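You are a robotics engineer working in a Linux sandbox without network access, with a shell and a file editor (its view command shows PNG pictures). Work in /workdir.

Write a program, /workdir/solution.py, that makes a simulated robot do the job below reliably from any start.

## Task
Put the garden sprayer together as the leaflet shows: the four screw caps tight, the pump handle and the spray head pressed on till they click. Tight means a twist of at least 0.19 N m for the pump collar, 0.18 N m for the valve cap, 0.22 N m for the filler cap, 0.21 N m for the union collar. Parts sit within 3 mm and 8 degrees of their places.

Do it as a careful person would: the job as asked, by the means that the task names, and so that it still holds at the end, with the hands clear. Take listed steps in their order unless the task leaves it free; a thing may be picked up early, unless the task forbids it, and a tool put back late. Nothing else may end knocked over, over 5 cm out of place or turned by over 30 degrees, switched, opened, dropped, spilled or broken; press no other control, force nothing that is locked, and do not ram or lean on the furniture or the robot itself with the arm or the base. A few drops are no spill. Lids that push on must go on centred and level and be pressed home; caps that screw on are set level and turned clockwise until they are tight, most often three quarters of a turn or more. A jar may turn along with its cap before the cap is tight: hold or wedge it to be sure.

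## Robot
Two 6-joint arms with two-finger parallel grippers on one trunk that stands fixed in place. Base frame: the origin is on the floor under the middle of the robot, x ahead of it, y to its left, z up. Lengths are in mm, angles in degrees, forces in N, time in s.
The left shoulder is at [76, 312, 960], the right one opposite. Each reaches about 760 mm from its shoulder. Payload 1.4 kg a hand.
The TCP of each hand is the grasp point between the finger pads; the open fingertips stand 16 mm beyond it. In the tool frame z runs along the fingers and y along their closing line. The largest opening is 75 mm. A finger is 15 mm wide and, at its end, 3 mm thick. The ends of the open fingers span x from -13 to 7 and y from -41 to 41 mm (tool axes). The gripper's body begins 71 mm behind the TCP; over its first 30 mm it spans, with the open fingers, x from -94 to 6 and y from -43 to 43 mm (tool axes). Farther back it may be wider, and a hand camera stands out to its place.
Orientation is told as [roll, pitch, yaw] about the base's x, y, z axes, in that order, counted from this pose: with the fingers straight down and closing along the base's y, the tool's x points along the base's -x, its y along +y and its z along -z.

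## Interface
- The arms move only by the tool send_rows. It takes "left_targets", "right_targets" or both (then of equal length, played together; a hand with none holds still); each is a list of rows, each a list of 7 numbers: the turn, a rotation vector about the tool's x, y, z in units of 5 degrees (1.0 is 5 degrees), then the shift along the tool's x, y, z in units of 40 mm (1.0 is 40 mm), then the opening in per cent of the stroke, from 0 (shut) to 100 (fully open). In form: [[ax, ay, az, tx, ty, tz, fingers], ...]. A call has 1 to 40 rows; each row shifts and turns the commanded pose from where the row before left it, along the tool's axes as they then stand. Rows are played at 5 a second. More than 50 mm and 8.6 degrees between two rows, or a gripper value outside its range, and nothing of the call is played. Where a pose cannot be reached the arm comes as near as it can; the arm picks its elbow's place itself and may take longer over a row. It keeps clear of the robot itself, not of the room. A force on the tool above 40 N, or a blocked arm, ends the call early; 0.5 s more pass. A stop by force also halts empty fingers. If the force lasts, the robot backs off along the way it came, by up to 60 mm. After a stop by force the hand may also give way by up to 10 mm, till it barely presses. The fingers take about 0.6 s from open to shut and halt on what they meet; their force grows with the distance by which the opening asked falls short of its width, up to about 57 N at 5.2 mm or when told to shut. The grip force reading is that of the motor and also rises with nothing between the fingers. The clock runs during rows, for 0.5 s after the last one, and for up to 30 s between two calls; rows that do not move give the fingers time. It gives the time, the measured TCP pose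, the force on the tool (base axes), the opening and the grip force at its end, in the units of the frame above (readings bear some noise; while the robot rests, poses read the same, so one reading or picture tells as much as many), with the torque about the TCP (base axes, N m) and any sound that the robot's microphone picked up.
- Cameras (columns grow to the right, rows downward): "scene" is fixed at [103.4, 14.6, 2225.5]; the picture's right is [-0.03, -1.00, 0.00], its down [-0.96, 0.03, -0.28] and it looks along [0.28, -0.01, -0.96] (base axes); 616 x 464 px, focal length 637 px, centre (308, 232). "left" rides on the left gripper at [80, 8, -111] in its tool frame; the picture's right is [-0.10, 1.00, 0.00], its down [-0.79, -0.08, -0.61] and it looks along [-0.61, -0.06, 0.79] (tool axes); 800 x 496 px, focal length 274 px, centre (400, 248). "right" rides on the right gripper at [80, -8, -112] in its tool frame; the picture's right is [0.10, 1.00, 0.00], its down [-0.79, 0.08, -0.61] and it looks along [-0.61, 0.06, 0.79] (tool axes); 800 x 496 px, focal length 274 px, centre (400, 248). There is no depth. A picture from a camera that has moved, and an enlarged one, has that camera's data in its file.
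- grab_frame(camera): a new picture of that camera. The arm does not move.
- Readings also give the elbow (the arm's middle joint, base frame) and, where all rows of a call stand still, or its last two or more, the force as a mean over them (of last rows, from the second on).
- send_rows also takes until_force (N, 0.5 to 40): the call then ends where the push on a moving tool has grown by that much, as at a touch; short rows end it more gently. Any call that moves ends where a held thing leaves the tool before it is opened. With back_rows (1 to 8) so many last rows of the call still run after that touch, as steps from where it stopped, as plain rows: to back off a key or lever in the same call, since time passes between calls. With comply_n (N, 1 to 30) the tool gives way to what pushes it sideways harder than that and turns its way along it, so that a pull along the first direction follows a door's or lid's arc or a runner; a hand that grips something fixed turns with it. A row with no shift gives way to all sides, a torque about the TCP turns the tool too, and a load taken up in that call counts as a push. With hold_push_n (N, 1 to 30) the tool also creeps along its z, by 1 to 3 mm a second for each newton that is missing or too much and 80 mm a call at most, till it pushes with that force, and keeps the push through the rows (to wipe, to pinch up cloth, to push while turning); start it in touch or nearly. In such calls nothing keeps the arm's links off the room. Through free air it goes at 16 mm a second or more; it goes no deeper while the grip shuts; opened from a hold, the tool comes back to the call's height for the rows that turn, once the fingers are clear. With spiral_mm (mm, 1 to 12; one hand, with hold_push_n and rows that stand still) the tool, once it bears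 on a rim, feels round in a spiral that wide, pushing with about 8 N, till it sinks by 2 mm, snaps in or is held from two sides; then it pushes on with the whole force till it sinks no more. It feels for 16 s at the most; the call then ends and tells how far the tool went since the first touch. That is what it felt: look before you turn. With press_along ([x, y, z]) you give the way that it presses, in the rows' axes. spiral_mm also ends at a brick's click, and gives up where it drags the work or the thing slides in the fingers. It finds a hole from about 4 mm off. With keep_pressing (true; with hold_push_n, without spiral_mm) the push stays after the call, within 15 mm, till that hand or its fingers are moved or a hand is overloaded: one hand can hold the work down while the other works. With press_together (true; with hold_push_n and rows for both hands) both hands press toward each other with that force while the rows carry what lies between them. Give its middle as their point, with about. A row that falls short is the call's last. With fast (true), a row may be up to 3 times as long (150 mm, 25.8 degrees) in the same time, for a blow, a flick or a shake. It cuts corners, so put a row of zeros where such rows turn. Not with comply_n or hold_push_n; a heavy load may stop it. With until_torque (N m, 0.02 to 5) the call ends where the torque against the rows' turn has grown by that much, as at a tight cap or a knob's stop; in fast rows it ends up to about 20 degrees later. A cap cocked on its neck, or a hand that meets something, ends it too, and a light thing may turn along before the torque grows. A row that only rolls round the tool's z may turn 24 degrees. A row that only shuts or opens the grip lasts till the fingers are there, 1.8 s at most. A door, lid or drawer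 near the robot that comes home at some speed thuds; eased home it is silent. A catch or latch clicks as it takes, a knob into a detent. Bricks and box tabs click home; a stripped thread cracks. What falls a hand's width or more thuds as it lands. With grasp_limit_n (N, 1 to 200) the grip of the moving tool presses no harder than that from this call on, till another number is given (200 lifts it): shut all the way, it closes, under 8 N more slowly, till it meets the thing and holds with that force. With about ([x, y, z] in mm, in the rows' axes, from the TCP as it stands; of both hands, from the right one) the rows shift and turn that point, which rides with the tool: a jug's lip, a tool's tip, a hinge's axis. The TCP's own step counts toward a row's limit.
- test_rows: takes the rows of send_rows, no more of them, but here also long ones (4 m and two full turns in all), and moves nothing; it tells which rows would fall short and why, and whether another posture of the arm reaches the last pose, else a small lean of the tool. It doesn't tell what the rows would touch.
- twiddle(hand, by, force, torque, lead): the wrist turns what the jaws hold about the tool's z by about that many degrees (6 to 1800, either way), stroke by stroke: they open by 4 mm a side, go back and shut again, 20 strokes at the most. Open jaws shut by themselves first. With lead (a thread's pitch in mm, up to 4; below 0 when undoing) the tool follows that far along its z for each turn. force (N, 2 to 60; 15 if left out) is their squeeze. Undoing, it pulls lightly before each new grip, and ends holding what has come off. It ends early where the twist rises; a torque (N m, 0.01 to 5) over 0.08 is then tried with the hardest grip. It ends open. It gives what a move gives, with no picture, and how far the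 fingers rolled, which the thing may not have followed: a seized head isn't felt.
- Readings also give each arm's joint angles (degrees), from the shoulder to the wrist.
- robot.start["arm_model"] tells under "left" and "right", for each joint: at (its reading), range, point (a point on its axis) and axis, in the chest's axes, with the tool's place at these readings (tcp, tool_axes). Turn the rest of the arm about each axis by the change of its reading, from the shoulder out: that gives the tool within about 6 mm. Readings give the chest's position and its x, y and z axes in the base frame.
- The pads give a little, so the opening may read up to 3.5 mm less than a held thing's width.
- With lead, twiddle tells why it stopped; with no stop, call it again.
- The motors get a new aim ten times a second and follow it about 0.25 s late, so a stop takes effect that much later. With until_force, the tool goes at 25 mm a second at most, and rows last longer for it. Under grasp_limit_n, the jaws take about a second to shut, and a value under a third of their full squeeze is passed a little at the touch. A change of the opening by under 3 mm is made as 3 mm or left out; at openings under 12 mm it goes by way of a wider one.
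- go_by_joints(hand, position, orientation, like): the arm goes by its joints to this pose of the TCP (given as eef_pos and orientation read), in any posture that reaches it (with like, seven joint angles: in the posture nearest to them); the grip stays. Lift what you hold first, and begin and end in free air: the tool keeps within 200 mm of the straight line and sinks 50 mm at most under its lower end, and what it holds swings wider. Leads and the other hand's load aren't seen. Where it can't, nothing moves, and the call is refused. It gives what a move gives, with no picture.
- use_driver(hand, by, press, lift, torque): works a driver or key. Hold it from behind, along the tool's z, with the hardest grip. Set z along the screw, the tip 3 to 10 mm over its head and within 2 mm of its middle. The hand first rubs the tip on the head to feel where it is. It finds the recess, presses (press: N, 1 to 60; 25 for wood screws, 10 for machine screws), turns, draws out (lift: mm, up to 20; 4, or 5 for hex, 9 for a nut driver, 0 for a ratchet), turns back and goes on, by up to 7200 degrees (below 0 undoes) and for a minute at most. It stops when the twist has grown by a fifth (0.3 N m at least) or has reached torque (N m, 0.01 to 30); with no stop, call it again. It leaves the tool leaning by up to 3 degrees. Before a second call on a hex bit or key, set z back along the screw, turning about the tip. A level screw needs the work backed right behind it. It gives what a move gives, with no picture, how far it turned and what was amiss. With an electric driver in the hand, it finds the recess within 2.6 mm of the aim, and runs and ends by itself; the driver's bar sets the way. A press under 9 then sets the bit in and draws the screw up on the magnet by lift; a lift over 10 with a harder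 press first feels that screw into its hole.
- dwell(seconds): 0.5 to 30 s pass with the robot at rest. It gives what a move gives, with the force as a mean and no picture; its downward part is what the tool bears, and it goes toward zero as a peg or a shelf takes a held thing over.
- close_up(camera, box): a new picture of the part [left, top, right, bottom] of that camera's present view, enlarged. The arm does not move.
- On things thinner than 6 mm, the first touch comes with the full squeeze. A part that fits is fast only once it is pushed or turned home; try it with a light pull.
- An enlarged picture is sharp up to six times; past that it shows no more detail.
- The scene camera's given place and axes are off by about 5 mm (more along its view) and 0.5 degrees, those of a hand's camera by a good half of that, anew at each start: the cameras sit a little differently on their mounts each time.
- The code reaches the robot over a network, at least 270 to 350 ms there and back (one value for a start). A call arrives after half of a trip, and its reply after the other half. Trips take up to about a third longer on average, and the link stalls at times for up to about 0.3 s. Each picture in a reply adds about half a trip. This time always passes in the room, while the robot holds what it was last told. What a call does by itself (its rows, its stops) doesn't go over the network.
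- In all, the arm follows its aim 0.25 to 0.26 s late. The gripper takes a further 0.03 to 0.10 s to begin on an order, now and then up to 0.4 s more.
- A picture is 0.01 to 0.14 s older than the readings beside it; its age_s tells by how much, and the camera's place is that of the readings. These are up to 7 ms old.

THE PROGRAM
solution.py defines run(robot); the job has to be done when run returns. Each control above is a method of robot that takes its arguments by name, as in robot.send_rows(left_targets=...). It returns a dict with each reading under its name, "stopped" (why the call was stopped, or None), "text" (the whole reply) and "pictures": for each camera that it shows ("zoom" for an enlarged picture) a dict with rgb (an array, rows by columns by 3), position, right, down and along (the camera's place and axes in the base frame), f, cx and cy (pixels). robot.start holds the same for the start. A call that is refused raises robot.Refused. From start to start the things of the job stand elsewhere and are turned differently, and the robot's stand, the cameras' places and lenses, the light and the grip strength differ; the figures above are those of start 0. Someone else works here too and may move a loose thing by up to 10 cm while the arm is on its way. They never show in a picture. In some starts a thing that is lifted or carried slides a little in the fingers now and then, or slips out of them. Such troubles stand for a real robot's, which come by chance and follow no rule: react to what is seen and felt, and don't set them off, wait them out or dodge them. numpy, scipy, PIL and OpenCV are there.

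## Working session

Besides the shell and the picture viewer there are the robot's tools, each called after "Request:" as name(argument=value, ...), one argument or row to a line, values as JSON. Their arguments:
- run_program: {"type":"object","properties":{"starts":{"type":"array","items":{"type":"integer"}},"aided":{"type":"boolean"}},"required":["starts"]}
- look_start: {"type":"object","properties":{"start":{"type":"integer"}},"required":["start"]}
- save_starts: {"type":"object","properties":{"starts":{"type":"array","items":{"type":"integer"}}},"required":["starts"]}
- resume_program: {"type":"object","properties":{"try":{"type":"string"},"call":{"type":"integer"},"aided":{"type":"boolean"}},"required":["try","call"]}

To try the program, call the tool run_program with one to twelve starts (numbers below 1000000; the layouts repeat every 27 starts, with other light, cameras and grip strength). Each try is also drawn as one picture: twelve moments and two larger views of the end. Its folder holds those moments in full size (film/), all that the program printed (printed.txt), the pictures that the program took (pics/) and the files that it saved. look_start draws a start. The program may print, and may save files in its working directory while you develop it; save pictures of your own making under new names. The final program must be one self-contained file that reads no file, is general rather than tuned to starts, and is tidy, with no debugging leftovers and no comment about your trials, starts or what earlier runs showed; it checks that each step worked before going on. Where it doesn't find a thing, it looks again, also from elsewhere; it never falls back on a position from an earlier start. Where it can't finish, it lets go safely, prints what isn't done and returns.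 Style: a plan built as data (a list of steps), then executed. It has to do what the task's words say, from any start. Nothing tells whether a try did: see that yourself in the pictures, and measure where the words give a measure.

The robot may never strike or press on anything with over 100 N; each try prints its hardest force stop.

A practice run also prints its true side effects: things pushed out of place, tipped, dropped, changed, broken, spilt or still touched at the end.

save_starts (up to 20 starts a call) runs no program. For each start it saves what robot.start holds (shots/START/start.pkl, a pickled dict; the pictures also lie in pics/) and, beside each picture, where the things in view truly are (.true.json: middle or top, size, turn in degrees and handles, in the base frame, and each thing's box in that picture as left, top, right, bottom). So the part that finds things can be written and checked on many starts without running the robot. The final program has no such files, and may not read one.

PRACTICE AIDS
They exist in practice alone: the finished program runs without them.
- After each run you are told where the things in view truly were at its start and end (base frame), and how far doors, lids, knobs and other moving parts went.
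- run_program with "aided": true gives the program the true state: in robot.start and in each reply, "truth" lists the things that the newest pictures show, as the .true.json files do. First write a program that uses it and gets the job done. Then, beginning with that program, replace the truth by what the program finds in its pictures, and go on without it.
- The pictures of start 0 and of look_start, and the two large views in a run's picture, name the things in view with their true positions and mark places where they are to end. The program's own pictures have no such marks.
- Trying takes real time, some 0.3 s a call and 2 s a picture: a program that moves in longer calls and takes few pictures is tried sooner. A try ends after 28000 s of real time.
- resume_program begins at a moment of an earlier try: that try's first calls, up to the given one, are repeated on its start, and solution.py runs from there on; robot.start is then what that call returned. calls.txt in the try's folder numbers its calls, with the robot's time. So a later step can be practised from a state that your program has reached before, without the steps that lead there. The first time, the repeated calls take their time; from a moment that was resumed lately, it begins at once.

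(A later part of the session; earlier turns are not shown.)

```bash
cd /workdir && sed -n 140,620p solution.py
```

```text
        R, z = tools[:, :3, :3], tools[:, :3, 2]
        wrist = tools[:, :3, 3] - R @ self.hand - self.base
        heading = np.arctan2(wrist[:, 1], wrist[:, 0])
        out = np.stack([np.cos(heading), np.sin(heading), 0 * heading], 1)
        side = np.stack([-out[:, 1], out[:, 0], 0 * heading], 1)
        pitch = np.arctan2(np.sum(z * out, 1), z[:, 2]) % (2 * np.pi)
        yaw = np.arcsin(np.clip(np.sum(z * side, 1), -1, 1))
        ahead = out * np.cos(pitch)[:, None] - UP * np.sin(pitch)[:, None]
        roll = np.arctan2(-np.sum(ahead * R[:, :, 1], 1), np.sum(ahead * R[:, :, 0], 1))
        r = np.hypot(wrist[:, 0], wrist[:, 1]) - self.shoulder - self.neck * np.sin(pitch)
        h = wrist[:, 2] - self.neck * np.cos(pitch)
        far = np.hypot(r, h)
        cosine = (far ** 2 - self.upper ** 2 - self.fore ** 2) / (2 * self.upper * self.fore)
        elbow = np.arccos(np.clip(cosine, -1, 1))
        lean = np.arctan2(r, h) - np.arctan2(self.fore * np.sin(elbow),
                                             self.upper + self.fore * np.cos(elbow))
        angles = np.stack([heading, lean, elbow, pitch - lean - elbow, yaw, roll], 1)
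        return np.degrees(angles), self.upper + self.fore - far

    def slack(self, tools):
        """How far each pose is from the nearest limit of the arm, in degrees or mm."""
        angles, spare = self.solve(tools)
        room = np.minimum(angles - self.limits[:, 0], self.limits[:, 1] - angles).min(axis=1)
        return np.minimum(room, spare)

    def angles(self, tool):
        return self.solve(tool[None])[0][0]

    def frames(self, angles):
        """Joint points, joint axes and the tool pose; angles may be an array of postures."""
        q = np.radians(np.asarray(angles, float))
        heading, yaw, roll = q[..., 0, None], q[..., 4, None], q[..., 5, None]
        zero = 0 * heading
        out = np.concatenate([np.cos(heading), np.sin(heading), zero], -1)
        side = np.concatenate([-np.sin(heading), np.cos(heading), zero], -1)
        leans = np.cumsum(q[..., 1:4], -1)[..., None]
        links = out[..., None, :] * np.sin(leans) + UP * np.cos(leans)
        base = self.base + zero
        shoulder = base + self.shoulder * out
        elbow = shoulder + self.upper * links[..., 0, :]
        bend = elbow + self.fore * links[..., 1, :]
        wrist = bend + self.neck * links[..., 2, :]
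        ahead = np.cross(side, links[..., 2, :])
        z = links[..., 2, :] * np.cos(yaw) + side * np.sin(yaw)
        x = ahead * np.cos(roll) + np.cross(z, ahead) * np.sin(roll)
        tool = np.zeros(q.shape[:-1] + (4, 4))
        tool[..., :3, :3] = np.stack([x, np.cross(z, x), z], -1)
        tool[..., :3, 3] = wrist + tool[..., :3, :3] @ self.hand
        tool[..., 3, 3] = 1
        points = np.stack([base, shoulder, elbow, bend, wrist, wrist], -2)
        axes = np.stack([UP + zero, side, side, side, -ahead, z], -2)
        return points, axes, tool

    def tool(self, angles):
        return self.frames(angles)[2]


# --------------------------------------------------------------------------------------
# Solids. Each tells its edges as seen from an eye, what it hides, and how far points are
# from it. An edge sample is a point, the edge's direction, the outward normal and a kind.
# --------------------------------------------------------------------------------------

OUTLINE, CREASE, PRINTED = 0, 1, 2


def stack_edges(pieces):
    if not pieces:
        return np.zeros((0, 3)), np.zeros((0, 3)), np.zeros((0, 3)), np.zeros(0, int)
    return tuple(np.concatenate(column) for column in zip(*pieces))


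def straight_edge(a, b, normal, kind, spacing):
    count = max(1, int(np.linalg.norm(b - a) / spacing))
    share = (np.arange(count)[:, None] + 0.5) / count
    return (a + share * (b - a), np.tile(unit(b - a), (count, 1)), np.tile(normal, (count, 1)),
            np.full(count, kind))


class Lathe:
    """A solid of revolution, from a closed outline of (radius, height) that runs anticlockwise."""

    def __init__(self, outline, place=None):
        self.place = np.eye(4) if place is None else place
        self.a = np.array(outline, float)
        self.b = np.roll(self.a, -1, axis=0)
        along = unit(self.b - self.a)
        self.normals = np.column_stack([along[:, 1], -along[:, 0]])
        before = np.roll(along, 1, axis=0)
        self.bends = np.arctan2(before[:, 0] * along[:, 1] - before[:, 1] * along[:, 0],
                                np.sum(before * along, 1))
        self.radius, self.low, self.high = self.a[:, 0].max(), *np.sort(self.a[:, 1])[[0, -1]]
        self.centre = apply(self.place, [0, 0, (self.low + self.high) / 2])
        self.size = np.hypot(self.radius, (self.high - self.low) / 2)

    def edges(self, eye, spacing):
        eye = apply(np.linalg.inv(self.place), eye)
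        far, bearing = np.hypot(eye[0], eye[1]), np.arctan2(eye[1], eye[0])
        pieces = []
        for i, (r, z) in enumerate(self.a):
            now, before = self.normals[i], self.normals[i - 1]
            if r > 0 and abs(self.bends[i]) > 0.1:
                count = max(16, int(2 * np.pi * r / spacing))
                phi = (np.arange(count) + 0.5) * 2 * np.pi / count
                out = np.column_stack([np.cos(phi + bearing), np.sin(phi + bearing), 0 * phi])
                facing = [n[0] * (far * np.cos(phi) - r) + n[1] * (eye[2] - z) > 0
                          for n in (now, before)]
                outline = (facing[0] != facing[1]) & (self.bends[i] > 0)
                keep = outline | (facing[0] & facing[1] & (abs(self.bends[i]) > 0.7))
                mean = unit(now + before)
                pieces.append(((out * r + UP * z)[keep], np.cross(UP, out)[keep],
                               (out * mean[0] + UP * mean[1])[keep],
                               np.where(outline, OUTLINE, CREASE)[keep]))
            if now[0] > 0.05 and np.linalg.norm(self.b[i] - self.a[i]) > min(2.0, spacing):
                cosine = (now[0] * r - now[1] * (eye[2] - z)) / (now[0] * max(far, 1e-6))
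                for sign in (-1, 1) if abs(cosine) < 1 else ():
                    phi = bearing + sign * np.arccos(cosine)
                    out = np.array([np.cos(phi), np.sin(phi), 0])
                    ends = [out * p[0] + UP * p[1] for p in (self.a[i], self.b[i])]
                    pieces.append(straight_edge(*ends, out * now[0] + UP * now[1], OUTLINE, spacing))
        points, along, normals, kinds = stack_edges(pieces)
        R = self.place[:3, :3]
        return apply(self.place, points), along @ R.T, normals @ R.T, kinds

    def hides(self, eye, points):
        back = np.linalg.inv(self.place)
        p = apply(back, points)[:, :, None]
        d = apply(back, eye)[None, :, None] - p
        rise = self.b[:, 1] - self.a[:, 1]
        flat = np.abs(rise) < 1e-9
        with np.errstate(all="ignore"):
            t = (self.a[flat, 1] - p[:, 2]) / d[:, 2]
            r = np.hypot(p[:, 0] + t * d[:, 0], p[:, 1] + t * d[:, 1])
            hit = ((t > 0) & (t < 1) & ((r - self.a[flat, 0]) * (r - self.b[flat, 0]) < 0)).any(1)
            a, b = self.a[~flat], self.b[~flat]
            slope = (b[:, 0] - a[:, 0]) / rise[~flat]
            r0, r1 = a[:, 0] + slope * (p[:, 2] - a[:, 1]), slope * d[:, 2]
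            square = d[:, 0] ** 2 + d[:, 1] ** 2 - r1 ** 2
            half = p[:, 0] * d[:, 0] + p[:, 1] * d[:, 1] - r0 * r1
            root = np.sqrt(half ** 2 - square * (p[:, 0] ** 2 + p[:, 1] ** 2 - r0 ** 2))
            for t in ((root - half) / square, (-root - half) / square):
                z = p[:, 2] + t * d[:, 2]
                hit |= ((t > 0) & (t < 1) & ((z - a[:, 1]) * (z - b[:, 1]) < 0)).any(1)
        return hit

    def distance(self, points):
        p = apply(np.linalg.inv(self.place), points)
        q = np.column_stack([np.hypot(p[:, 0], p[:, 1]), p[:, 2]])[:, None] - self.a
        along = self.b - self.a
        share = np.clip(np.sum(q * along, 2) / np.sum(along ** 2, 1), 0, 1)
        nearest = np.linalg.norm(q - share[..., None] * along, axis=2)
        nearest = nearest[:, (self.a[:, 0] > 0) | (self.b[:, 0] > 0)].min(1)
        level = (q[..., 1] >= 0) != (q[..., 1] >= along[:, 1])
        crossed = level & (self.normals[:, 0] * np.sum(q * self.normals, 2) < 0)
        return np.where(crossed.sum(1) % 2, -nearest, nearest)

    def surface(self, spacing):
        rings = []
        for a, b in zip(self.a, self.b):
            for share in np.arange(0, 1, min(1.0, spacing / np.linalg.norm(b - a))):
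                r, z = a + share * (b - a)
                phi = np.linspace(0, 2 * np.pi, max(6, int(2 * np.pi * r / spacing)), endpoint=False)
                rings.append(np.column_stack([r * np.cos(phi), r * np.sin(phi), z + 0 * phi]))
        return apply(self.place, np.concatenate(rings))


class Hull:
    """The convex hull of some points."""

    def __init__(self, points):
        hull = ConvexHull(points)
        self.corners = hull.points[hull.vertices]
        self.triangles = hull.points[hull.simplices]
        self.planes = np.unique(np.round(hull.equations, 6), axis=0)
        self.centre = (hull.min_bound + hull.max_bound) / 2
        self.size = np.linalg.norm(self.corners - self.centre, axis=1).max()
        face, slot = np.nonzero(hull.neighbors > np.arange(len(hull.simplices))[:, None])
        sides = np.stack([hull.equations[face], hull.equations[hull.neighbors[face, slot]]], 1)
        ends = hull.points[hull.simplices[face[:, None], (slot[:, None] + [1, 2]) % 3]]
        flatness = np.sum(sides[:, 0, :3] * sides[:, 1, :3], 1)
        real = flatness < 0.9999
        self.sides, self.ends, self.sharp = sides[real], ends[real], flatness[real] < 0.7

    def edges(self, eye, spacing):
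        facing = self.sides[..., :3] @ eye + self.sides[..., 3] > 0
        outline = facing[:, 0] != facing[:, 1]
        long = np.linalg.norm(self.ends[:, 0] - self.ends[:, 1], axis=1) > spacing / 2
        return stack_edges([
            straight_edge(*self.ends[i], unit(self.sides[i, :, :3].sum(0)),
                          OUTLINE if outline[i] else CREASE, spacing)
            for i in np.nonzero(long & (outline | (facing.all(1) & self.sharp)))[0]])

    def hides(self, eye, points):
        start = points @ self.planes[:, :3].T + self.planes[:, 3]
        rate = (eye - points) @ self.planes[:, :3].T
        t = -start / np.where(np.abs(rate) < 1e-9, 1e-9, rate)
        enter = np.where(rate < 0, t, 0).max(1)
        return enter < np.where(rate < 0, 1, t).min(1).clip(max=1)

    def distance(self, points):
        return (points @ self.planes[:, :3].T + self.planes[:, 3]).max(1)

    def surface(self, spacing):
        edges = [straight_edge(a, b, UP, CREASE, spacing)[0] for a, b in self.ends]
        return np.concatenate(edges + [self.corners])


class Lines:
    """Edges of one kind, given by their ends; they hide and obstruct nothing."""

    def __init__(self, lines, normal, kind):
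        self.lines, self.normal, self.kind = np.array(lines, float), np.array(normal, float), kind
        self.centre, self.size = self.lines.mean((0, 1)), 0.0

    def edges(self, eye, spacing):
        return stack_edges([straight_edge(a, b, self.normal, self.kind, spacing) for a, b in self.lines])


def box(xs, ys, zs, rounding=0.0):
    spans = [(min(s) + rounding, max(s) - rounding) for s in (xs, ys, zs)]
    arc = np.linspace(0, np.pi / 2, 4)
    eighth = np.array([[np.cos(a) * np.cos(b), np.sin(a) * np.cos(b), np.sin(b)]
                       for a in arc for b in arc]) * rounding
    return np.concatenate([[spans[0][i], spans[1][j], spans[2][k]] + eighth * (2 * np.array([i, j, k]) - 1)
                           for i in (0, 1) for j in (0, 1) for k in (0, 1)])


class Thing:
    """Solids at a pose. Those of a thing that isn't crisp only hide and obstruct."""

    pale = True

    def __init__(self, name, solids, place=None, crisp=True):
        self.name, self.solids, self.crisp = name, solids, crisp
        self.pose = np.eye(4) if place is None else place

    def edges(self, eye, spacing):
        eye = apply(inv(self.pose), eye)
        points, along, normals, kinds = stack_edges([s.edges(eye, spacing) for s in self.solids])
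        R = self.pose[:3, :3]
        return apply(self.pose, points), along @ R.T, normals @ R.T, kinds

    def shows_coils(self, view):
        """Whether it is a spring, seen from near enough and far enough aside to tell its coils apart."""
        return self.name == "spring" and np.linalg.norm(np.diff(view.project(apply(self.pose, [0 * UP, UP]))[0], axis=0)) > 2

    def hides(self, eye, points):
        back = inv(self.pose)
        eye, points = apply(back, eye), apply(back, points)
        rays = unit(points - eye)
        hidden = np.zeros(len(points), bool)
        for solid in self.solids:
            near = ~hidden & (np.linalg.norm(np.cross(rays, solid.centre - eye), axis=1) < solid.size)
            if near.any():
                hidden[near] = solid.hides(eye, points[near])
        return hidden

    def distance(self, points, within):
        """Distance of each point, or its value of within where it is farther than that."""
        points = apply(inv(self.pose), points)
        result = np.broadcast_to(within, len(points)).astype(float)
        for solid in self.solids:
            if solid.size:
                offsets = points - solid.centre
                near = np.nonzero(np.einsum("ij,ij->i", offsets, offsets) < (solid.size + within) ** 2)[0]
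                if len(near):
                    result[near] = np.minimum(result[near], solid.distance(points[near]))
        return result


# --------------------------------------------------------------------------------------
# Fitting things and cameras to the edges in pictures
# --------------------------------------------------------------------------------------


class View:
    """A picture and the best known pose of its camera. Its blinds hide things in it alone."""

    def __init__(self, picture, place, blinds=(), camera=None):
        self.rgb, self.f = picture["rgb"], picture["f"]
        self.middle = np.array([picture["cx"], picture["cy"]])
        self.size = np.array(self.rgb.shape[1::-1])
        self.pose, self.blinds, self.camera, self.heed = place, list(blinds), camera, 1.0
        self.forget()

    @property
    def eye(self):
        return self.pose[:3, 3]

    def project(self, points):
        p = apply(inv(self.pose), points)
        return self.middle + self.f * p[..., :2] / np.maximum(p[..., 2:], 1e-3), p[..., 2]

    def rays(self, pixels):
        flat = (np.asarray(pixels, float) - self.middle) / self.f
        return np.concatenate([flat, np.ones(flat.shape[:-1] + (1,))], -1) @ self.pose[:3, :3].T

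    def shows(self, pixels, border=3):
        return np.all((pixels > border) & (pixels < self.size - border), axis=-1)

    def smooth(self, sigma):
        sigma = float(0.8 * 1.5 ** np.round(np.log(max(sigma, 0.8) / 0.8) / np.log(1.5)))
        if sigma not in self.blurred:
            self.blurred = {sigma: cv2.GaussianBlur(self.rgb.astype(np.float32), (0, 0), sigma)}
        return self.blurred[sigma]

    def grain(self, blur):
        """The strength of the edges at each pixel, as a vector at twice their normal's angle."""
        if blur not in self.grains:
            image = self.smooth(blur)
            scale = 2.5 * blur / (image.mean(2) + 25)
            dx, dy = (cv2.Sobel(image, -1, *order, ksize=1) / 2 for order in ((1, 0), (0, 1)))
            xx, yy, xy = (dx * dx).sum(2), (dy * dy).sum(2), (dx * dy).sum(2)
            size = np.sqrt(xx + yy) + 1e-6
            strength = self.heed * size * scale / (size * scale + 0.15)
            self.grains = {blur: np.dstack([xx - yy, 2 * xy]) * (strength / size ** 2)[..., None]}
        return self.grains[blur].astype(np.float32, copy=False)

    def forget(self):
        self.blurred, self.grains = {}, {}

    def cut(self, point, radius):
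        """The piece of this view round a point, with two pixels a mm at the most."""
        middle, depth = self.project(point)
        low = np.clip(middle - radius * self.f / depth, 0, self.size - 8).astype(int)
        high = np.clip(middle + radius * self.f / depth, low + 8, self.size).astype(int)
        scale = min(1.0, 2 * depth / self.f)
        rgb = cv2.resize(self.rgb[low[1]:high[1], low[0]:high[0]], None, fx=scale, fy=scale,
                         interpolation=cv2.INTER_AREA)
        cx, cy = (self.middle - low) * scale
        return View(dict(rgb=rgb, f=self.f * scale, cx=cx, cy=cy), self.pose, self.blinds)

    def sees(self, points, things):
        """Which of the points are in the picture and not hidden."""
        pixels, depth = self.project(points)
        seen = self.shows(pixels) & (depth > 30)
        for thing in self.blinds + list(things):
            seen[seen] = ~thing.hides(self.eye, points[seen])
        return seen


def sample(image, pixels):
    """Image values at an array of pixel positions."""
    flat = pixels.reshape(-1, 2).astype(np.float32) - 0.5
    padded = np.pad(flat, ((0, -len(flat) % 512 or 512), (0, 0))).reshape(-1, 512, 2)
    values = cv2.remap(image, padded, None, cv2.INTER_LINEAR, borderMode=cv2.BORDER_REPLICATE)
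    return values.reshape(-1, *image.shape[2:])[:len(flat)].reshape(pixels.shape[:-1] + image.shape[2:])


class Edges:
    """The edge samples of a thing that a view shows."""

    def __init__(self, view, thing, others, step=7.0, most=500):
        centre = apply(thing.pose, np.mean([s.centre for s in thing.solids], axis=0))
        spacing = step * max(np.linalg.norm(centre - view.eye), 80.0) / view.f
        points, along, normals, kinds = thing.edges(view.eye, max(spacing, 0.8))
        pixels, depth = view.project(points)
        keep = np.nonzero(view.shows(pixels) & (depth > 30))[0]
        keep = keep[::1 + len(keep) // (2 * most)]
        for other in [thing] + [t for t in list(others) + view.blinds if t is not thing]:
            lift = 0.08 if other is thing else 0.3
            keep = keep[~other.hides(view.eye, points[keep] + lift * normals[keep])]
        self.view, self.thing = view, thing
        self.points, self.kinds = points[keep], kinds[keep]
        self.pixels, self.depth = pixels[keep], depth[keep]
        self.coiled = thing.shows_coils(view)
        self.lengthwise = np.abs(along[keep] @ thing.pose[:3, 2]) > 0.9
        self.along = unit(view.project(self.points + 0.1 * along[keep])[0] - self.pixels)
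        across = self.along[:, ::-1] * [1, -1]
        outward = view.project(self.points + 0.1 * normals[keep])[0] - self.pixels
        self.across = across * np.where(np.sum(across * outward, 1) < 0, -1, 1)[:, None]

    def __len__(self):
        return len(self.points)

    def dazzled(self):
        """Which samples lie where the picture is too bright to show the edge of a pale thing."""
        return self.thing.pale & (sample(self.view.rgb, self.pixels).mean(1) > 226)

    def slopes(self):
        """Pixels that each sample moves across its edge per unit of a twist (shift, turn).

        The outline of coils is too vague to tell their distance by its size.
        """
        flat = (self.pixels - self.view.middle) / self.view.f
        local = np.column_stack([self.across, -np.sum(self.across * flat, 1)])
        pull = (local * (self.view.f / self.depth)[:, None]) @ self.view.pose[:3, :3].T
        if self.coiled:
            sight = unit(self.points.mean(0) - self.view.eye)
            pull -= np.outer(pull @ sight, sight)
        return np.hstack([pull, np.cross(self.points, pull)])

    def end_of_coils(self, offsets, width):
        """How much more the picture is striped across the thing's axis inside each offset than outside it."""
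        scale, step = self.view.f / self.depth.mean(), offsets[1] - offsets[0]
        band = int(np.ceil(width * scale / step))
        offsets = offsets[0] + step * np.arange(-band, len(offsets) + band) - 0.4 * scale
        axis = self.view.project(self.points + self.thing.pose[:3, 2])[0] - self.pixels
        pixels = (self.pixels[:, None, None] + offsets[:, None, None] * self.across[:, None, None]
                  + np.linspace(-3, 3, 13)[:, None] * axis[:, None, None])
        changes = np.diff(np.log(sample(self.view.smooth(0.8), pixels).mean(-1) + 40))
        stripes = np.minimum(*(np.maximum(sign * changes - 0.02, 0).sum(2) for sign in (1, -1)))
        ramp = np.linspace(1, band, band) / (band * (band + 1) / 2)
        return sliding_window_view(stripes / (stripes + 0.25), 2 * band + 1, axis=1) @ [*ramp, 0, *-ramp[::-1]]

    def peaks(self, reach, count=5):
        """Offsets in pixels and strengths (0 to 1) of the picture's edges across each sample."""
        step = max(1.0, reach / 30)
        offsets = np.arange(-np.ceil(reach / step) - 5, np.ceil(reach / step) + 6) * step
        image = self.view.smooth(0.7 * step)
        line = self.pixels[:, None] + offsets[:, None] * self.across[:, None]
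        ahead, behind = (sample(image, line + side * 2 * step * self.along[:, None]) for side in (1, -1))
        colours = (ahead + behind + sample(image, line)) / 3
        change = np.linalg.norm(colours[:, 4:-2] - colours[:, 2:-4], axis=2)
        aslant = np.linalg.norm(ahead - behind, axis=2)[:, 3:-3]
        grey = colours.mean(2)
        dip = np.minimum(grey[:, 6:], grey[:, :-6]) - grey[:, 3:-3]
        valley = (grey[:, 6:] + grey[:, :-6]) / 2 - grey[:, 3:-3]
        printed = (self.kinds == PRINTED)[:, None]
        response = np.where(printed, valley, change)
        contrast = np.where(printed, 2 * dip, change - 0.6 * aslant) / (grey[:, 3:-3] + 25)
        if self.coiled:
            ends, sides = self.kinds == OUTLINE, self.lengthwise
            contrast[ends] *= np.clip(3 * self.end_of_coils(offsets[3:-3], 6.0)[ends], 0.05, 1)
            response[sides] = contrast[sides] = self.end_of_coils(offsets[3:-3], 1.6)[sides]
        left, mid, right = response[:, :-2], response[:, 1:-1], response[:, 2:]
        strength = np.maximum(contrast[:, 1:-1] - 0.02, 0)
        strength = strength / (strength + 0.15) * ((mid >= left) & (mid > right))
        strength = strength * self.view.shows(line[:, 4:-4], 2)
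        where = offsets[4:-4] + step * 0.5 * (left - right) / np.minimum(left - 2 * mid + right, -1e-6)
        best = np.argsort(-strength, axis=1)[:, :count]
        return np.take_along_axis(where, best, 1), np.take_along_axis(strength, best, 1), step


def twists(centre, shift, turn, axes=None):
    """The ways a body may be off, one standard deviation each: mm along and degrees about axes."""
    axes = np.eye(3) if axes is None else axes[:3, :3]
    shifts = (axes * shift).T
    turns = (axes * np.radians(turn)).T
    ways = np.vstack([np.hstack([shifts, 0 * shifts]), np.hstack([np.cross(centre, turns), turns])])
    return ways[np.abs(ways).sum(1) > 0].T


def twisted(T, twist):
    """A pose moved by a twist, which is small where the pose stands."""
    shift = twist[:3] + np.cross(twist[3:], T[:3, 3])
    return pose(T[:3, 3] + shift, rot(twist[3:]) @ T[:3, :3])


class Fit:
    """Moves views and things till the things' edges lie on those in the pictures.

    Each freedom is a list of views and things that move together, and their twists. The fit
    looks for edges within each of the reaches (mm) in turn.
    """

    def __init__(self, views, things, freedoms, reaches=(3.0, 1.2), others=(), step=7.0):
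        self.views, self.things, self.step = views, things, step
        self.hiding = list(things) + list(others)
        self.ways, start = {}, 0
        count = sum(ways.shape[1] for _, ways in freedoms)
        for members, ways in freedoms:
            for member in members:
                self.ways.setdefault(member, np.zeros((6, count)))[:, start:start + ways.shape[1]] = ways
            start += ways.shape[1]
        self.moved, self.spread = np.zeros(count), np.eye(count)
        self.groups = []
        for turn, reach in enumerate(reaches):
            self.settle(reach, search=turn == 0)

    def settle(self, reach, search):
        still = np.zeros((6, len(self.moved)))
        groups = [Edges(v, t, self.hiding, self.step) for v in self.views for t in self.things if t.crisp]
        self.groups = [g for g in groups if len(g)]
        if not self.groups:
            return
        columns = []
        for g in self.groups:
            scale = g.view.f / g.depth
            span = max(reach * np.median(scale), 3.0)
            where, strength, step = g.peaks(span)
            slopes = g.slopes() @ (self.ways.get(g.thing, still) - self.ways.get(g.view, still))
```

```bash
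cd /workdir && sed -n 620,1120p solution.py
```

```text
            slopes = g.slopes() @ (self.ways.get(g.thing, still) - self.ways.get(g.view, still))
            trust = np.where(g.kinds == CREASE, 0.5, 1.0) / np.sqrt(1 + len(g) / 40)
            columns.append((where, strength, slopes, np.full(len(g), span),
                            np.hypot(0.6 * step, (0.25 if g.coiled else 0.15) * scale), trust))
        where, strength, slopes, span, noise, trust = (np.concatenate(c) for c in zip(*columns))

        def merit(moves, width):
            miss = (where[None] - (moves @ slopes.T)[..., None]) / width[:, None]
            found = (strength * np.exp(-0.5 * miss ** 2)).max(2)
            return found @ trust - 0.15 * np.sum((moves + self.moved) ** 2, 1)

        def climb(move, widths):
            for width in widths:
                miss = where - (slopes @ move)[:, None]
                pull = strength ** 2 * np.exp(-0.5 * (miss / width[:, None]) ** 2)
                total = pull.sum(1)
                weight = trust * total / (total + 0.04) / width ** 2
                normal = (slopes.T * weight) @ slopes + np.eye(len(move))
                offset = (pull * miss).sum(1) / (total + 1e-12)
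                move = move + np.linalg.solve(normal, slopes.T @ (weight * offset) - move - self.moved)
            return move, normal

        starts = np.zeros((1, len(self.moved)))
        if search:
            guesses = np.random.default_rng(0).normal(size=(240, len(self.moved))) * 1.2
            scores = np.concatenate([merit(g, np.maximum(span / 5, noise)) for g in np.split(guesses, 8)])
            starts = np.vstack([starts, guesses[np.argsort(-scores)[:5]]])
        widths = [np.maximum(span * share, noise) for share in (.35, .3, .25, .2, .15, .1, .07, .05, 0, 0)]
        climbs = [climb(start, widths) for start in starts]
        move, normal = climbs[int(np.argmax(merit(np.array([c[0] for c in climbs]), 1.5 * noise)))]
        self.moved += move
        self.spread = np.linalg.inv(normal)
        for member, ways in self.ways.items():
            member.pose = twisted(member.pose, ways @ move)
        miss = (where - (slopes @ move)[:, None]) / noise[:, None]
        hits = ((strength > 0.2) & (np.abs(miss) < 2.2)).any(1)
        for g, met in zip(self.groups, np.split(hits, np.cumsum([len(g) for g in self.groups])[:-1])):
            g.hits, g.telling = met, met | ~g.dazzled()

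    def support(self, thing=None, view=None):
        """The share of outline samples that met an edge, and how many were in view."""
        hits = [g.hits[g.telling & (g.kinds != CREASE)] for g in self.groups
                if thing in (None, g.thing) and view in (None, g.view)]
        hits = np.concatenate(hits) if hits else np.zeros(0)
        return (float(hits.mean()) if len(hits) else 0.0), len(hits)

    def shows(self, part):
        """Whether each view that should show a fair piece of a part bears it out."""
        shares = [self.support(part, view) for view in self.views]
        return self.support(part)[1] >= 20 and all(share >= part.crispness or count < 25 for share, count in shares)

    def doubt(self, member, centre):
        """Covariance of the shift of a point of a member, and of its turn."""
        ways = self.ways[member]
        ways = np.vstack([ways[:3] + np.cross(ways[3:].T, centre).T, ways[3:]])
        return ways @ self.spread @ ways.T

    def knowledge(self, member):
        """The inverse covariance, from the pictures alone, of a member that is free in all ways."""
        ways = self.ways[member]
        used = np.abs(ways).sum(0) > 0
        ways = np.vstack([ways[:3] + np.cross(ways[3:].T, member.pose[:3, 3]).T, ways[3:]])[:, used]
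        back = np.linalg.inv(ways)
        return back.T @ (np.linalg.inv(self.spread[np.ix_(used, used)]) - np.eye(6)) @ back


def likeness(view, edges, moves, blur):
    """How well the edges lie on the picture's after each of an array of rigid moves."""
    points, across = (np.concatenate([getattr(e, name) for e in edges]) for name in ("points", "across"))
    doubled = np.column_stack([across[:, 0] ** 2 - across[:, 1] ** 2, 2 * across[:, 0] * across[:, 1]])
    scores = []
    for batch in np.array_split(moves, 1 + len(moves) * len(points) // 200000):
        pixels = view.project(points @ np.swapaxes(batch[:, :3, :3], 1, 2) + batch[:, None, :3, 3])[0]
        found = np.sum(sample(view.grain(blur), pixels) * doubled, 2)
        scores.append(np.mean(found * view.shows(pixels), 1))
    return np.concatenate(scores)


def moves_of(twists_, centre):
    """Rigid moves for an array of twists that are small at the centre."""
    moves = np.tile(np.eye(4), (len(twists_), 1, 1))
    moves[:, :3, :3] = rot(twists_[:, 3:])
    moves[:, :3, 3] = centre + twists_[:, :3] + np.cross(twists_[:, 3:], centre) - moves[:, :3, :3] @ centre
    return moves


# --------------------------------------------------------------------------------------
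# Where an arm truly is. The bench's frame has the base's axes and its origin under the tank.
# --------------------------------------------------------------------------------------


def twist_between(A, B):
    """The twist that takes pose A to B, as a shift of its origin and a turn."""
    return np.concatenate([B[..., :3, 3] - A[..., :3, 3],
                           rotvec(B[..., :3, :3] @ np.swapaxes(A[..., :3, :3], -1, -2))], -1)


def about_origin(point):
    """Turns a shift of the point and a turn about it into a twist."""
    change = np.eye(6)
    change[:3, 3:] = np.cross(point, np.eye(3)).T
    return change


class Calibration:
    """An arm's joint offsets, its place at the bench and its camera's place on the hand.

    They are learnt from the pictures in which the bench has been found.
    """

    SPREAD = np.array([0.8, 0.8, 1.0, 4.0, 2.0, 2.0] + [16.0, 14.0, 8.0] + [2.0, 2.0, 3.5] + [0.3] * 3)
    SCATTER = np.array([0.6] * 3 + [np.radians(0.12)] * 3)

    def __init__(self, chain, mount, bench):
        self.chain, self.given_mount, self.bench = chain, mount, pose(bench)
        self.values, self.spread = np.zeros(15), np.diag(self.SPREAD ** 2)
        self.sights, self.mount_sights = [], []

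    def mount(self, values=None):
        values = self.values if values is None else values
        return self.given_mount @ pose(values[9:12], rot(np.radians(values[12:])))

    def stand(self, values=None):
        """The pose of the arm's base frame in the bench's."""
        return inv(self.bench) @ pose((self.values if values is None else values)[6:9])

    def camera(self, angles, values=None):
        values = self.values if values is None else values
        return self.stand(values) @ self.chain.tool(angles + values[:6]) @ self.mount(values)

    def postures(self, tools):
        """The angles that the motors read at true tool poses, and the slack that is left."""
        angles, spare = self.chain.solve(inv(self.stand()) @ tools)
        angles = angles - self.values[:6]
        limits = self.chain.limits
        room = np.minimum(angles - limits[:, 0], limits[:, 1] - angles).min(axis=1)
        return angles, np.minimum(room, spare)

    def linearised(self, place):
        now = place(self.values)
        return now, np.stack([twist_between(now, place(self.values + 0.01 * way)) / 0.01
                              for way in np.eye(15)], -1)

    def doubt(self, angles):
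        """The ways in which the camera may be off at a posture."""
        now, slopes = self.linearised(lambda values: self.camera(angles, values))
        spread = slopes @ self.spread @ slopes.T + np.diag(self.SCATTER ** 2)
        return about_origin(now[:3, 3]) @ np.linalg.cholesky(spread)

    def learn(self, angles, camera, knowledge):
        """Takes in a camera's pose, known by the given inverse covariance."""
        knowledge = np.linalg.solve(np.eye(6) + knowledge * self.SCATTER ** 2, knowledge)
        self.sights.append((angles, camera, knowledge))
        self.update()

    def follow(self, move):
        """Takes note that the bench has been moved. The earlier pictures no longer tell just where it stands."""
        self.bench = self.bench @ move
        self.sights = [(angles, inv(move) @ camera, knowledge / 10) for angles, camera, knowledge in self.sights]
        self.update()

    def learn_mount(self, mount, knowledge):
        self.mount_sights.append((mount, knowledge))
        self.update()

    def update(self):
        for _ in range(3):
            normal, pull = np.diag(self.SPREAD ** -2.0), -self.values / self.SPREAD ** 2
            terms = [(*self.linearised(self.mount), *sight) for sight in self.mount_sights]
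            if self.sights:
                angles, cameras, knowledge = (np.array(column) for column in zip(*self.sights))
                terms += zip(*self.linearised(lambda v: self.camera(angles, v)), cameras, knowledge)
            for now, slopes, seen, knowledge in terms:
                miss = twist_between(now, seen)
                knowledge = knowledge / (1 + max(0.0, miss @ knowledge @ miss - 15) / 30)
                normal += slopes.T @ knowledge @ slopes
                pull += slopes.T @ knowledge @ miss
            self.spread = np.linalg.inv(normal)
            self.values = self.values + self.spread @ pull


# --------------------------------------------------------------------------------------
# The bench, in its own frame
# --------------------------------------------------------------------------------------

TABLE, BOARD, TANK_TOP = 750.0, 762.0, 837.7
BOARD_X, BOARD_Y = (-214.6, 300.0), (-319.7, 319.7)
NECKS = {"pump": (0.0, 0.0), "valve": (42.0, 76.0), "filler": (-30.0, 76.0), "union": (0.0, -76.0)}
STANDS = {"rod": (60.0, 195.0, BOARD), "barrel": (60.0, 265.0, BOARD), "dip tube": (60.0, -190.0, BOARD)}


def block(xs, ys, zs, rounding=0.0):
    return Hull(box(xs, ys, zs, rounding))


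def post(x, y, radius, low, high):
    return Lathe([(0, low), (radius, low), (radius, high), (0, high)], pose([x, y, 0]))


def bored_block(xs, ys, top, holes):
    """A block on the board that stands for one with holes, given as (x, y, radius)."""
    rims = [[(x + r * np.cos(a), y + r * np.sin(a), top) for a in (turn, turn + np.pi / 8)]
            for x, y, r in holes for turn in np.arange(16) * np.pi / 8]
    return [block(xs, ys, (BOARD, top)), Lines(rims, UP, CREASE)]


def neck(name, radius, top, inside):
    outline = [(inside[-1][0], 832), (radius, 832), (radius, top - 1.2), (radius - 1.2, top)]
    return Lathe(outline + [(r, top - depth) for r, depth in inside], pose([*NECKS[name], 0]))


def make_bench():
    lean = np.radians(30.0)
    sheet = pose([104.5, -0.25, 766.1], np.column_stack(
        [[0, -1, 0], [np.sin(lean), 0, np.cos(lean)], [-np.cos(lean), 0, np.sin(lean)]]))
    rows = (8.7, 95.6, 183.4, 270.5)
    frames = ([[(u, rows[0], 0), (u, rows[3], 0)] for u in (-201, -101, 201)]
              + [[(u, rows[1], 0), (u, rows[3], 0)] for u in (0, 101)]
              + [[(50.5, rows[0], 0), (50.5, rows[1], 0)]]
              + [[(-201, v, 0), (201, v, 0)] for v in rows])
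    prop = [(x, y, z) for y in (-205, 205) for x, z in ((112, BOARD), (330, BOARD), (256, 1022))]
    return [
        Thing("tank", [block((-70, 70), (-105, 105), (BOARD, TANK_TOP), 9.0)]),
        Thing("necks", [neck("pump", 23.3, 855, [(21, 0), (21, 3), (16.85, 3)]),
                        neck("valve", 11.5, 855, [(9.2, 0), (8.1, 1.1)]),
                        neck("filler", 17.5, 853, [(15, 0), (13.8, 1.2)]),
                        neck("union", 11.5, 855, [(7.05, 0), (5.55, 1.5)])]),
        Thing("leaflet", [block((-210.1, 210.1), (1.6, 301.6), (-0.5, 0)), Lines(frames, UP, PRINTED)], sheet),
        Thing("stands", bored_block((32.2, 87.8), (171, 292.7), 779.9, [(60, 195, 13.3), (60, 265, 17)])
              + [block((42.4, 77.6), (-266.8, -173.6), (BOARD, 771.5)),
                 block((47.4, 72.6), (-202.6, -177.6), (771.5, 796))]),
        Thing("cleats", [block((side * 71, side * 84.8), (-69.7, 69.7), (BOARD, 785.6)) for side in (1, -1)]
              + [block((-39.8, 39.8), (side * 106, side * 120), (BOARD, 785.6)) for side in (1, -1)]),
        Thing("pegs", [block((-165, -135), (93, 123), (BOARD, 772)),
                       post(-149.6, 58.5, 3, BOARD, 773), post(-47, -205, 3, BOARD, 773)], crisp=False),
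        Thing("board", [block(BOARD_X, BOARD_Y, (TABLE, BOARD))]),
        Thing("table", [block((-400, 500), (-900, 900), (600, TABLE))], crisp=False),
        Thing("prop", [Hull(prop)], crisp=False),
    ]


def make_mast(bench):
    """The post between the arms that bears the scene camera."""
    return Thing("mast", [post(-bench[0], -bench[1], 70, 0, 2200)], crisp=False)


def make_surroundings(bench, shoulders):
    """Room for the hands to keep out of: the robot's stand and shoulders, and what lies on the tables beside the board."""
    stand = [block((-400 - bench[0], 170 - bench[0]), (-900, 900), (0, 905))]
    stand += [post(x - bench[0], y - bench[1], 55, 0, z + 50) for x, y, z in shoulders]
    beside = [block((-400, 500), (500, 900), (TABLE, 830)), block((-400, 500), (-900, -500), (TABLE, 800)),
              block((0, 500), (-900, -520), (TABLE, 1080))]
    return Thing("surroundings", stand + beside, crisp=False)


# --------------------------------------------------------------------------------------
# The sprayer's parts. Each has its origin at its foot and its z up, as it is when fitted.
# --------------------------------------------------------------------------------------


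def cap_outline(radius, height, inner, hole, chamfer=1.2):
    return [(inner, 0), (radius, 0), (radius, height - chamfer), (radius - chamfer, height),
            (hole, height), (hole, height - 4), (inner, height - 4)]


OUTLINES = {
    "sieve": [(0, 0), (11.1, 0), (13.1, 2), (13.1, 34.3), (17.1, 34.3), (17.1, 43), (10.2, 43), (10.2, 4), (0, 4)],
    "seal": [(16.9, 0), (20.3, 0), (20.3, 12), (16.9, 12)],
    "pin": [(0, 0), (7.5, 0), (7.5, 6), (3, 6), (3, 47.1), (2.1, 48), (0, 48)],
    "dip tube": [(0, 0), (4, 0), (5, 1), (5, 86.2), (11, 86.2), (11, 99), (7.6, 99), (6.4, 97.8), (6.4, 88), (0, 88)],
    "spring": [(4.3, 0), (6.2, 0), (6.2, 19.7), (4.3, 19.7)],
    "barrel": [(0, 0), (14, 0), (16.2, 2.2), (16.2, 84.2), (22.9, 84.2), (22.9, 92.8), (14.4, 92.8), (13, 91.4),
               (13, 5), (0, 5)],
    "riser": [(0, 0), (5, 0), (6, 1), (6, 10.2), (10.6, 10.2), (10.6, 13.2), (9.8, 14), (5.5, 14), (5.5, 61),
              (4.3, 62.2), (0, 62.2)],
    "rod": [(0, 0), (11.3, 0), (12.4, 1.1), (12.4, 10), (4.9, 10), (4.9, 139), (3.9, 140), (0, 140)],
    "bush": [(5.4, 0), (12.45, 0), (12.45, 8.3), (18.9, 8.3), (18.9, 17), (5.4, 17)],
    "filler cap": cap_outline(21.95, 24.1, 18.2, 0, 1.4),
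    "valve cap": cap_outline(15.9, 26.1, 12.2, 3.5, 1.0),
    "union collar": cap_outline(16.45, 32.4, 12.2, 6.2, 1.0),
    "pump collar": cap_outline(28.85, 43, 24.2, 7.4),
    "handle": [(0, 18), (5.2, 18), (5.2, 1.5), (6.7, 0), (11.95, 0), (11.95, 16.8), (19.6, 16.8), (21.95, 19.1),
               (21.95, 26.1), (17.95, 30.1), (0, 30.1)],
    "head": [(0, 20), (5.8, 20), (5.8, 1.5), (7.3, 0), (13, 0), (13, 39), (10, 42.1), (0, 42.1)],
}
NOZZLE = [(0, 8), (6.05, 8), (6.05, 50.2), (7.9, 50.2), (7.9, 61.1), (5, 64.1), (0, 64.1)]
NOZZLE_PLACE = axis_pose([0, 0, 29.1], [1, 0, 0])


COLOURS = {"sieve": "blue", "seal": "black", "pin": "red", "dip tube": "white", "spring": "steel",
           "barrel": "white", "riser": "brass", "rod": "grey", "bush": "yellow", "filler cap": "black",
           "valve cap": "red", "union collar": "green", "pump collar": "green", "handle": "black",
           "head": "orange"}


def resting_turns(points, symmetric):
    """The turns with which a body of such points lies still on a level top."""
    count = 181 if symmetric else 3000
    polar = np.linspace(0, np.pi, count) if symmetric else np.arccos(np.linspace(1, -1, count))
    bearing = np.arange(count) * (0 if symmetric else 2.39996)
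    downs = np.column_stack([np.sin(polar) * np.cos(bearing), np.sin(polar) * np.sin(bearing), -np.cos(polar)])
    heights = ((points - points.mean(0)) @ downs.T).max(0)
    lowest = [down for down, height in zip(downs, heights) if height <= heights[downs @ down > 0.99].min()]
    if all(abs(down[2]) > 0.2 for down in lowest):
        lowest.append(np.array([1.0, 0, 0]))
    return [axis_pose([0, 0, 0], -down)[:3, :3].T for down in lowest]


def spread_out(points, count):
    """Some of the points, far from each other."""
    chosen, far = [], np.full(len(points), np.inf)
    for _ in range(count):
        chosen.append(points[np.argmax(far)])
        far = np.minimum(far, np.linalg.norm(points - chosen[-1], axis=1))
    return np.array(chosen)


class Part(Thing):
    """A part of the sprayer. Its state is "lost", "loose", "held" or "fitted"."""

    def __init__(self, name):
        solids = [Lathe(OUTLINES[name])]
        self.round = name != "head"
        super().__init__(name, solids if self.round else solids + [Lathe(NOZZLE, NOZZLE_PLACE)])
        self.state, self.home, self.clear_height, self.catch_height = "lost", None, None, None
        self.placed = self.known = self.trusted = self.amiss = self.threaded = self.clicked = self.fast = False
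        self.reversible, self.soft = name in ("seal", "spring"), name == "seal"
        self.pale = COLOURS[name] == "white"
        self.height, self.radius = solids[0].high, solids[0].radius
        self.skin = np.concatenate([solid.surface(4.0) for solid in self.solids])
        self.middle = (self.skin.min(0) + self.skin.max(0)) / 2
        self.size = np.linalg.norm(self.skin - self.middle, axis=1).max()
        self.rests, self.outposts = resting_turns(self.skin, self.round), spread_out(self.skin, 48)

    def lose(self):
        self.state, self.known = "lost", False

    def near_home(self):
        return np.linalg.norm((self.pose - self.home)[:2, 3]) < 25

    def laid(self, turn, spot):
        """The pose with this turn in which it lies on a level top, with its middle over a spot."""
        place = pose(spot - turn @ self.middle, turn)
        return shifted(place, UP * (spot[2] - apply(place, self.skin)[:, 2].min()))

    def reversed(self, place):
        """The pose in which it lies end for end."""
        return place @ pose(UP * self.height, np.diag([1.0, -1, -1]))

    def play(self):
        """The ways in which it may sit off its place when it is fitted."""
        return twists(self.pose[:3, 3], [0.6, 0.6, 0.3], [0.6, 0.6, 0])

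    @property
    def crispness(self):
        """The share of its outline that a picture of it bears out at the least."""
        return 0.35 if self.name == "spring" else 0.42 if self.soft and self.state == "held" else 0.52

    @property
    def centre(self):
        return apply(self.pose, self.middle)

    @property
    def axis(self):
        return self.pose[:3, 2]


# --------------------------------------------------------------------------------------
# The hand, in the tool's frame
# --------------------------------------------------------------------------------------

STROKE = 75.0


def finger_section(z):
    """The back and front x of a finger at a height, and its inner and outer y from the pad."""
    back = np.interp(-z, [-16, -13, 20, 38, 50, 66], [-6, -7, -40, -62, -88, -96])
    return back, 8.0, max(0.0, -z / 25), np.interp(-z, [-16, 15, 56], [2.8, 6.5, 24.5])


def finger_balls():
    balls = []
    for z in (14.6, 11, 7, 2, -4, -11, -19, -28, -39, -52):
        back, front, inner, outer = finger_section(z)
        radius = (outer - inner) / 2
        count = 2 + int((front - back - 2 * radius) / max(4.5, 1.5 * radius))
        balls += [(x, inner + radius, z, radius) for x in np.linspace(back + radius, front - radius, count)]
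    balls += [(7, finger_section(z)[3] - 2, z, 2.5) for z in range(-28, -68, -6)]
    return np.array(balls + [(x, 14, -65, 11) for x in (-86, -65, -44, -23, -2)])


FINGER_BALLS = finger_balls()
PALM_BALLS = np.array([(x, y, -79, 14) for x in np.linspace(-84, -4, 5) for y in np.linspace(-31, 31, 4)]
                      + [(3, y, z, 6) for y in (-38, 38) for z in (-74, -85)]
                      + [(-44, 0, z, 32) for z in (-108, -135, -162, -188)] + [(-84, 0, -100, 22)]
                      + [(x, 0, -124, 12) for x in (0, 20, 40, 60)] + [(85, 0, -122, 25)], float)


def hand_balls(opening):
    """Balls (x, y, z, radius) that fill the hand."""
    finger = FINGER_BALLS + [0, opening / 2, 0, 0]
    return np.vstack([finger, finger * [1, -1, 1, 1], PALM_BALLS])


def hand_solids(opening):
    def piece(side, heights):
        return Hull([(x, side * (opening / 2 + y), z) for z in heights
                     for x in finger_section(z)[:2] for y in finger_section(z)[2:]])
    return ([piece(side, heights) for side in (1, -1) for heights in ((13.5, -15), (-15, -38), (-38, -56, -72))]
            + [block((-96, 9), (-44, 44), (-90, -65)), post(-44, 0, 31, -200, -88), block((0, 100), (-18, 18), (-140, -116))])


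def finger_outline(opening):
    """The fingers' edges that the hand's own camera sees against the background."""
    lines = [[(7.7, 2.15, 9.8), (8.4, 5.97, -14.2)], [(8.5, 9.23, -23.2), (9.7, 20.73, -53.2)],
             [(6.7, 0.2, 12.8), (6.7, 2.0, 12.8)]]
    if opening > 50:
        lines.append([(-8.3, -0.33, 9.8), (-45.3, 2.49, -26.2)])
    lines = np.array(lines) + [0, opening / 2, 0]
    return Thing("fingers", [Lines(np.vstack([lines, lines * [1, -1, 1]]), [1, 0, 0], OUTLINE)])


# --------------------------------------------------------------------------------------
# One arm: its readings, its rows and its camera
# --------------------------------------------------------------------------------------


class Trouble(Exception):
    """A step did not go as it should."""


class Impasse(Trouble):
    """A trouble that trying the step again would not mend."""


def camera_pose(picture):
    axes = np.column_stack([picture["right"], picture["down"], picture["along"]])
    return pose(picture["position"], Rotation.from_matrix(axes).as_matrix())


class Arm:
    """Poses given to an arm and told by it are true ones, in the bench's frame.

    Friction keeps each motor short of its aim by a band, on the side that it came from, the
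    load adds a lag, and the link trails the motor by the gear's play. The arm keeps track of
    all three, and aims beyond the posture that is wanted.
    """

    BANDS = np.array([0.04, 0.11, 0.09, 0.66, 0.51, 0.50])
    BANDS_PER_LEAN = np.array([0, 0.0043, 0, 0, 0, 0])
    PLAY = np.array([0.12, 0.06, 0.02, 0.01, 0.075, 0.045])
    # Degrees for each N m by which the motors yield, and by which the links bend beyond them.
    GIVE = np.array([0.11, 0.105, 0.145, 4.65, 4.65, 4.65])
    FLEX = np.array([0.04, 0.045, 0.07, 0.24, 0.24, 0.1])
    MOST_GIVE = 19.0

    def __init__(self, robot, side, bench):
        self.robot, self.side = robot, side
        start = robot.start
        self.chain = Chain(start["arm_model"][side], np.array(start["chest position"], float))
        self.read(start)
        self.angles = self.motors
        self.first_picture = start["pictures"][side]
        self.mount = inv(self.told) @ camera_pose(self.first_picture)
        self.calibration = Calibration(self.chain, self.mount, bench)
        self.aim, self.lag, self.unsure = self.angles.copy(), np.zeros(6), 9.0
        self.asked, self.adrift = STROKE, True
        self.load, self.in_hand, self.grasp, self.least_opening, self.way_out = None, np.eye(4), None, 0.0, None
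        self.nudge = np.eye(4)

    def read(self, reply):
        def mine(name):
            return np.array(reply[f"{self.side}_{name}"], float)
        turn = Rotation.from_euler("xyz", mine("orientation"), degrees=True).as_matrix()
        self.told = pose(mine("eef_pos"), turn @ TOOL_DOWN)
        self.motors = self.chain.angles(self.told)
        self.opening = float(mine("gripper_width"))
        self.joint_readings = mine("joint angles").tolist()
        self.force, self.moment = mine("contact_force"), mine("moment")
        self.sound = str(reply.get("heard", ""))

    # ---- where it is

    def tools(self, angles):
        return self.nudge @ self.calibration.camera(angles) @ inv(self.mount)

    @property
    def tool(self):
        return self.tools(self.angles)

    @property
    def camera(self):
        return self.tool @ self.mount

    def postures(self, tools):
        """Angles for an array of tool poses, and how far each is from the arm's limits."""
        flanges = inv(self.nudge) @ np.asarray(tools) @ self.mount @ inv(self.calibration.mount())
        return self.calibration.postures(flanges)

    def posture(self, tool):
        return self.postures(tool[None])[0][0]
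```

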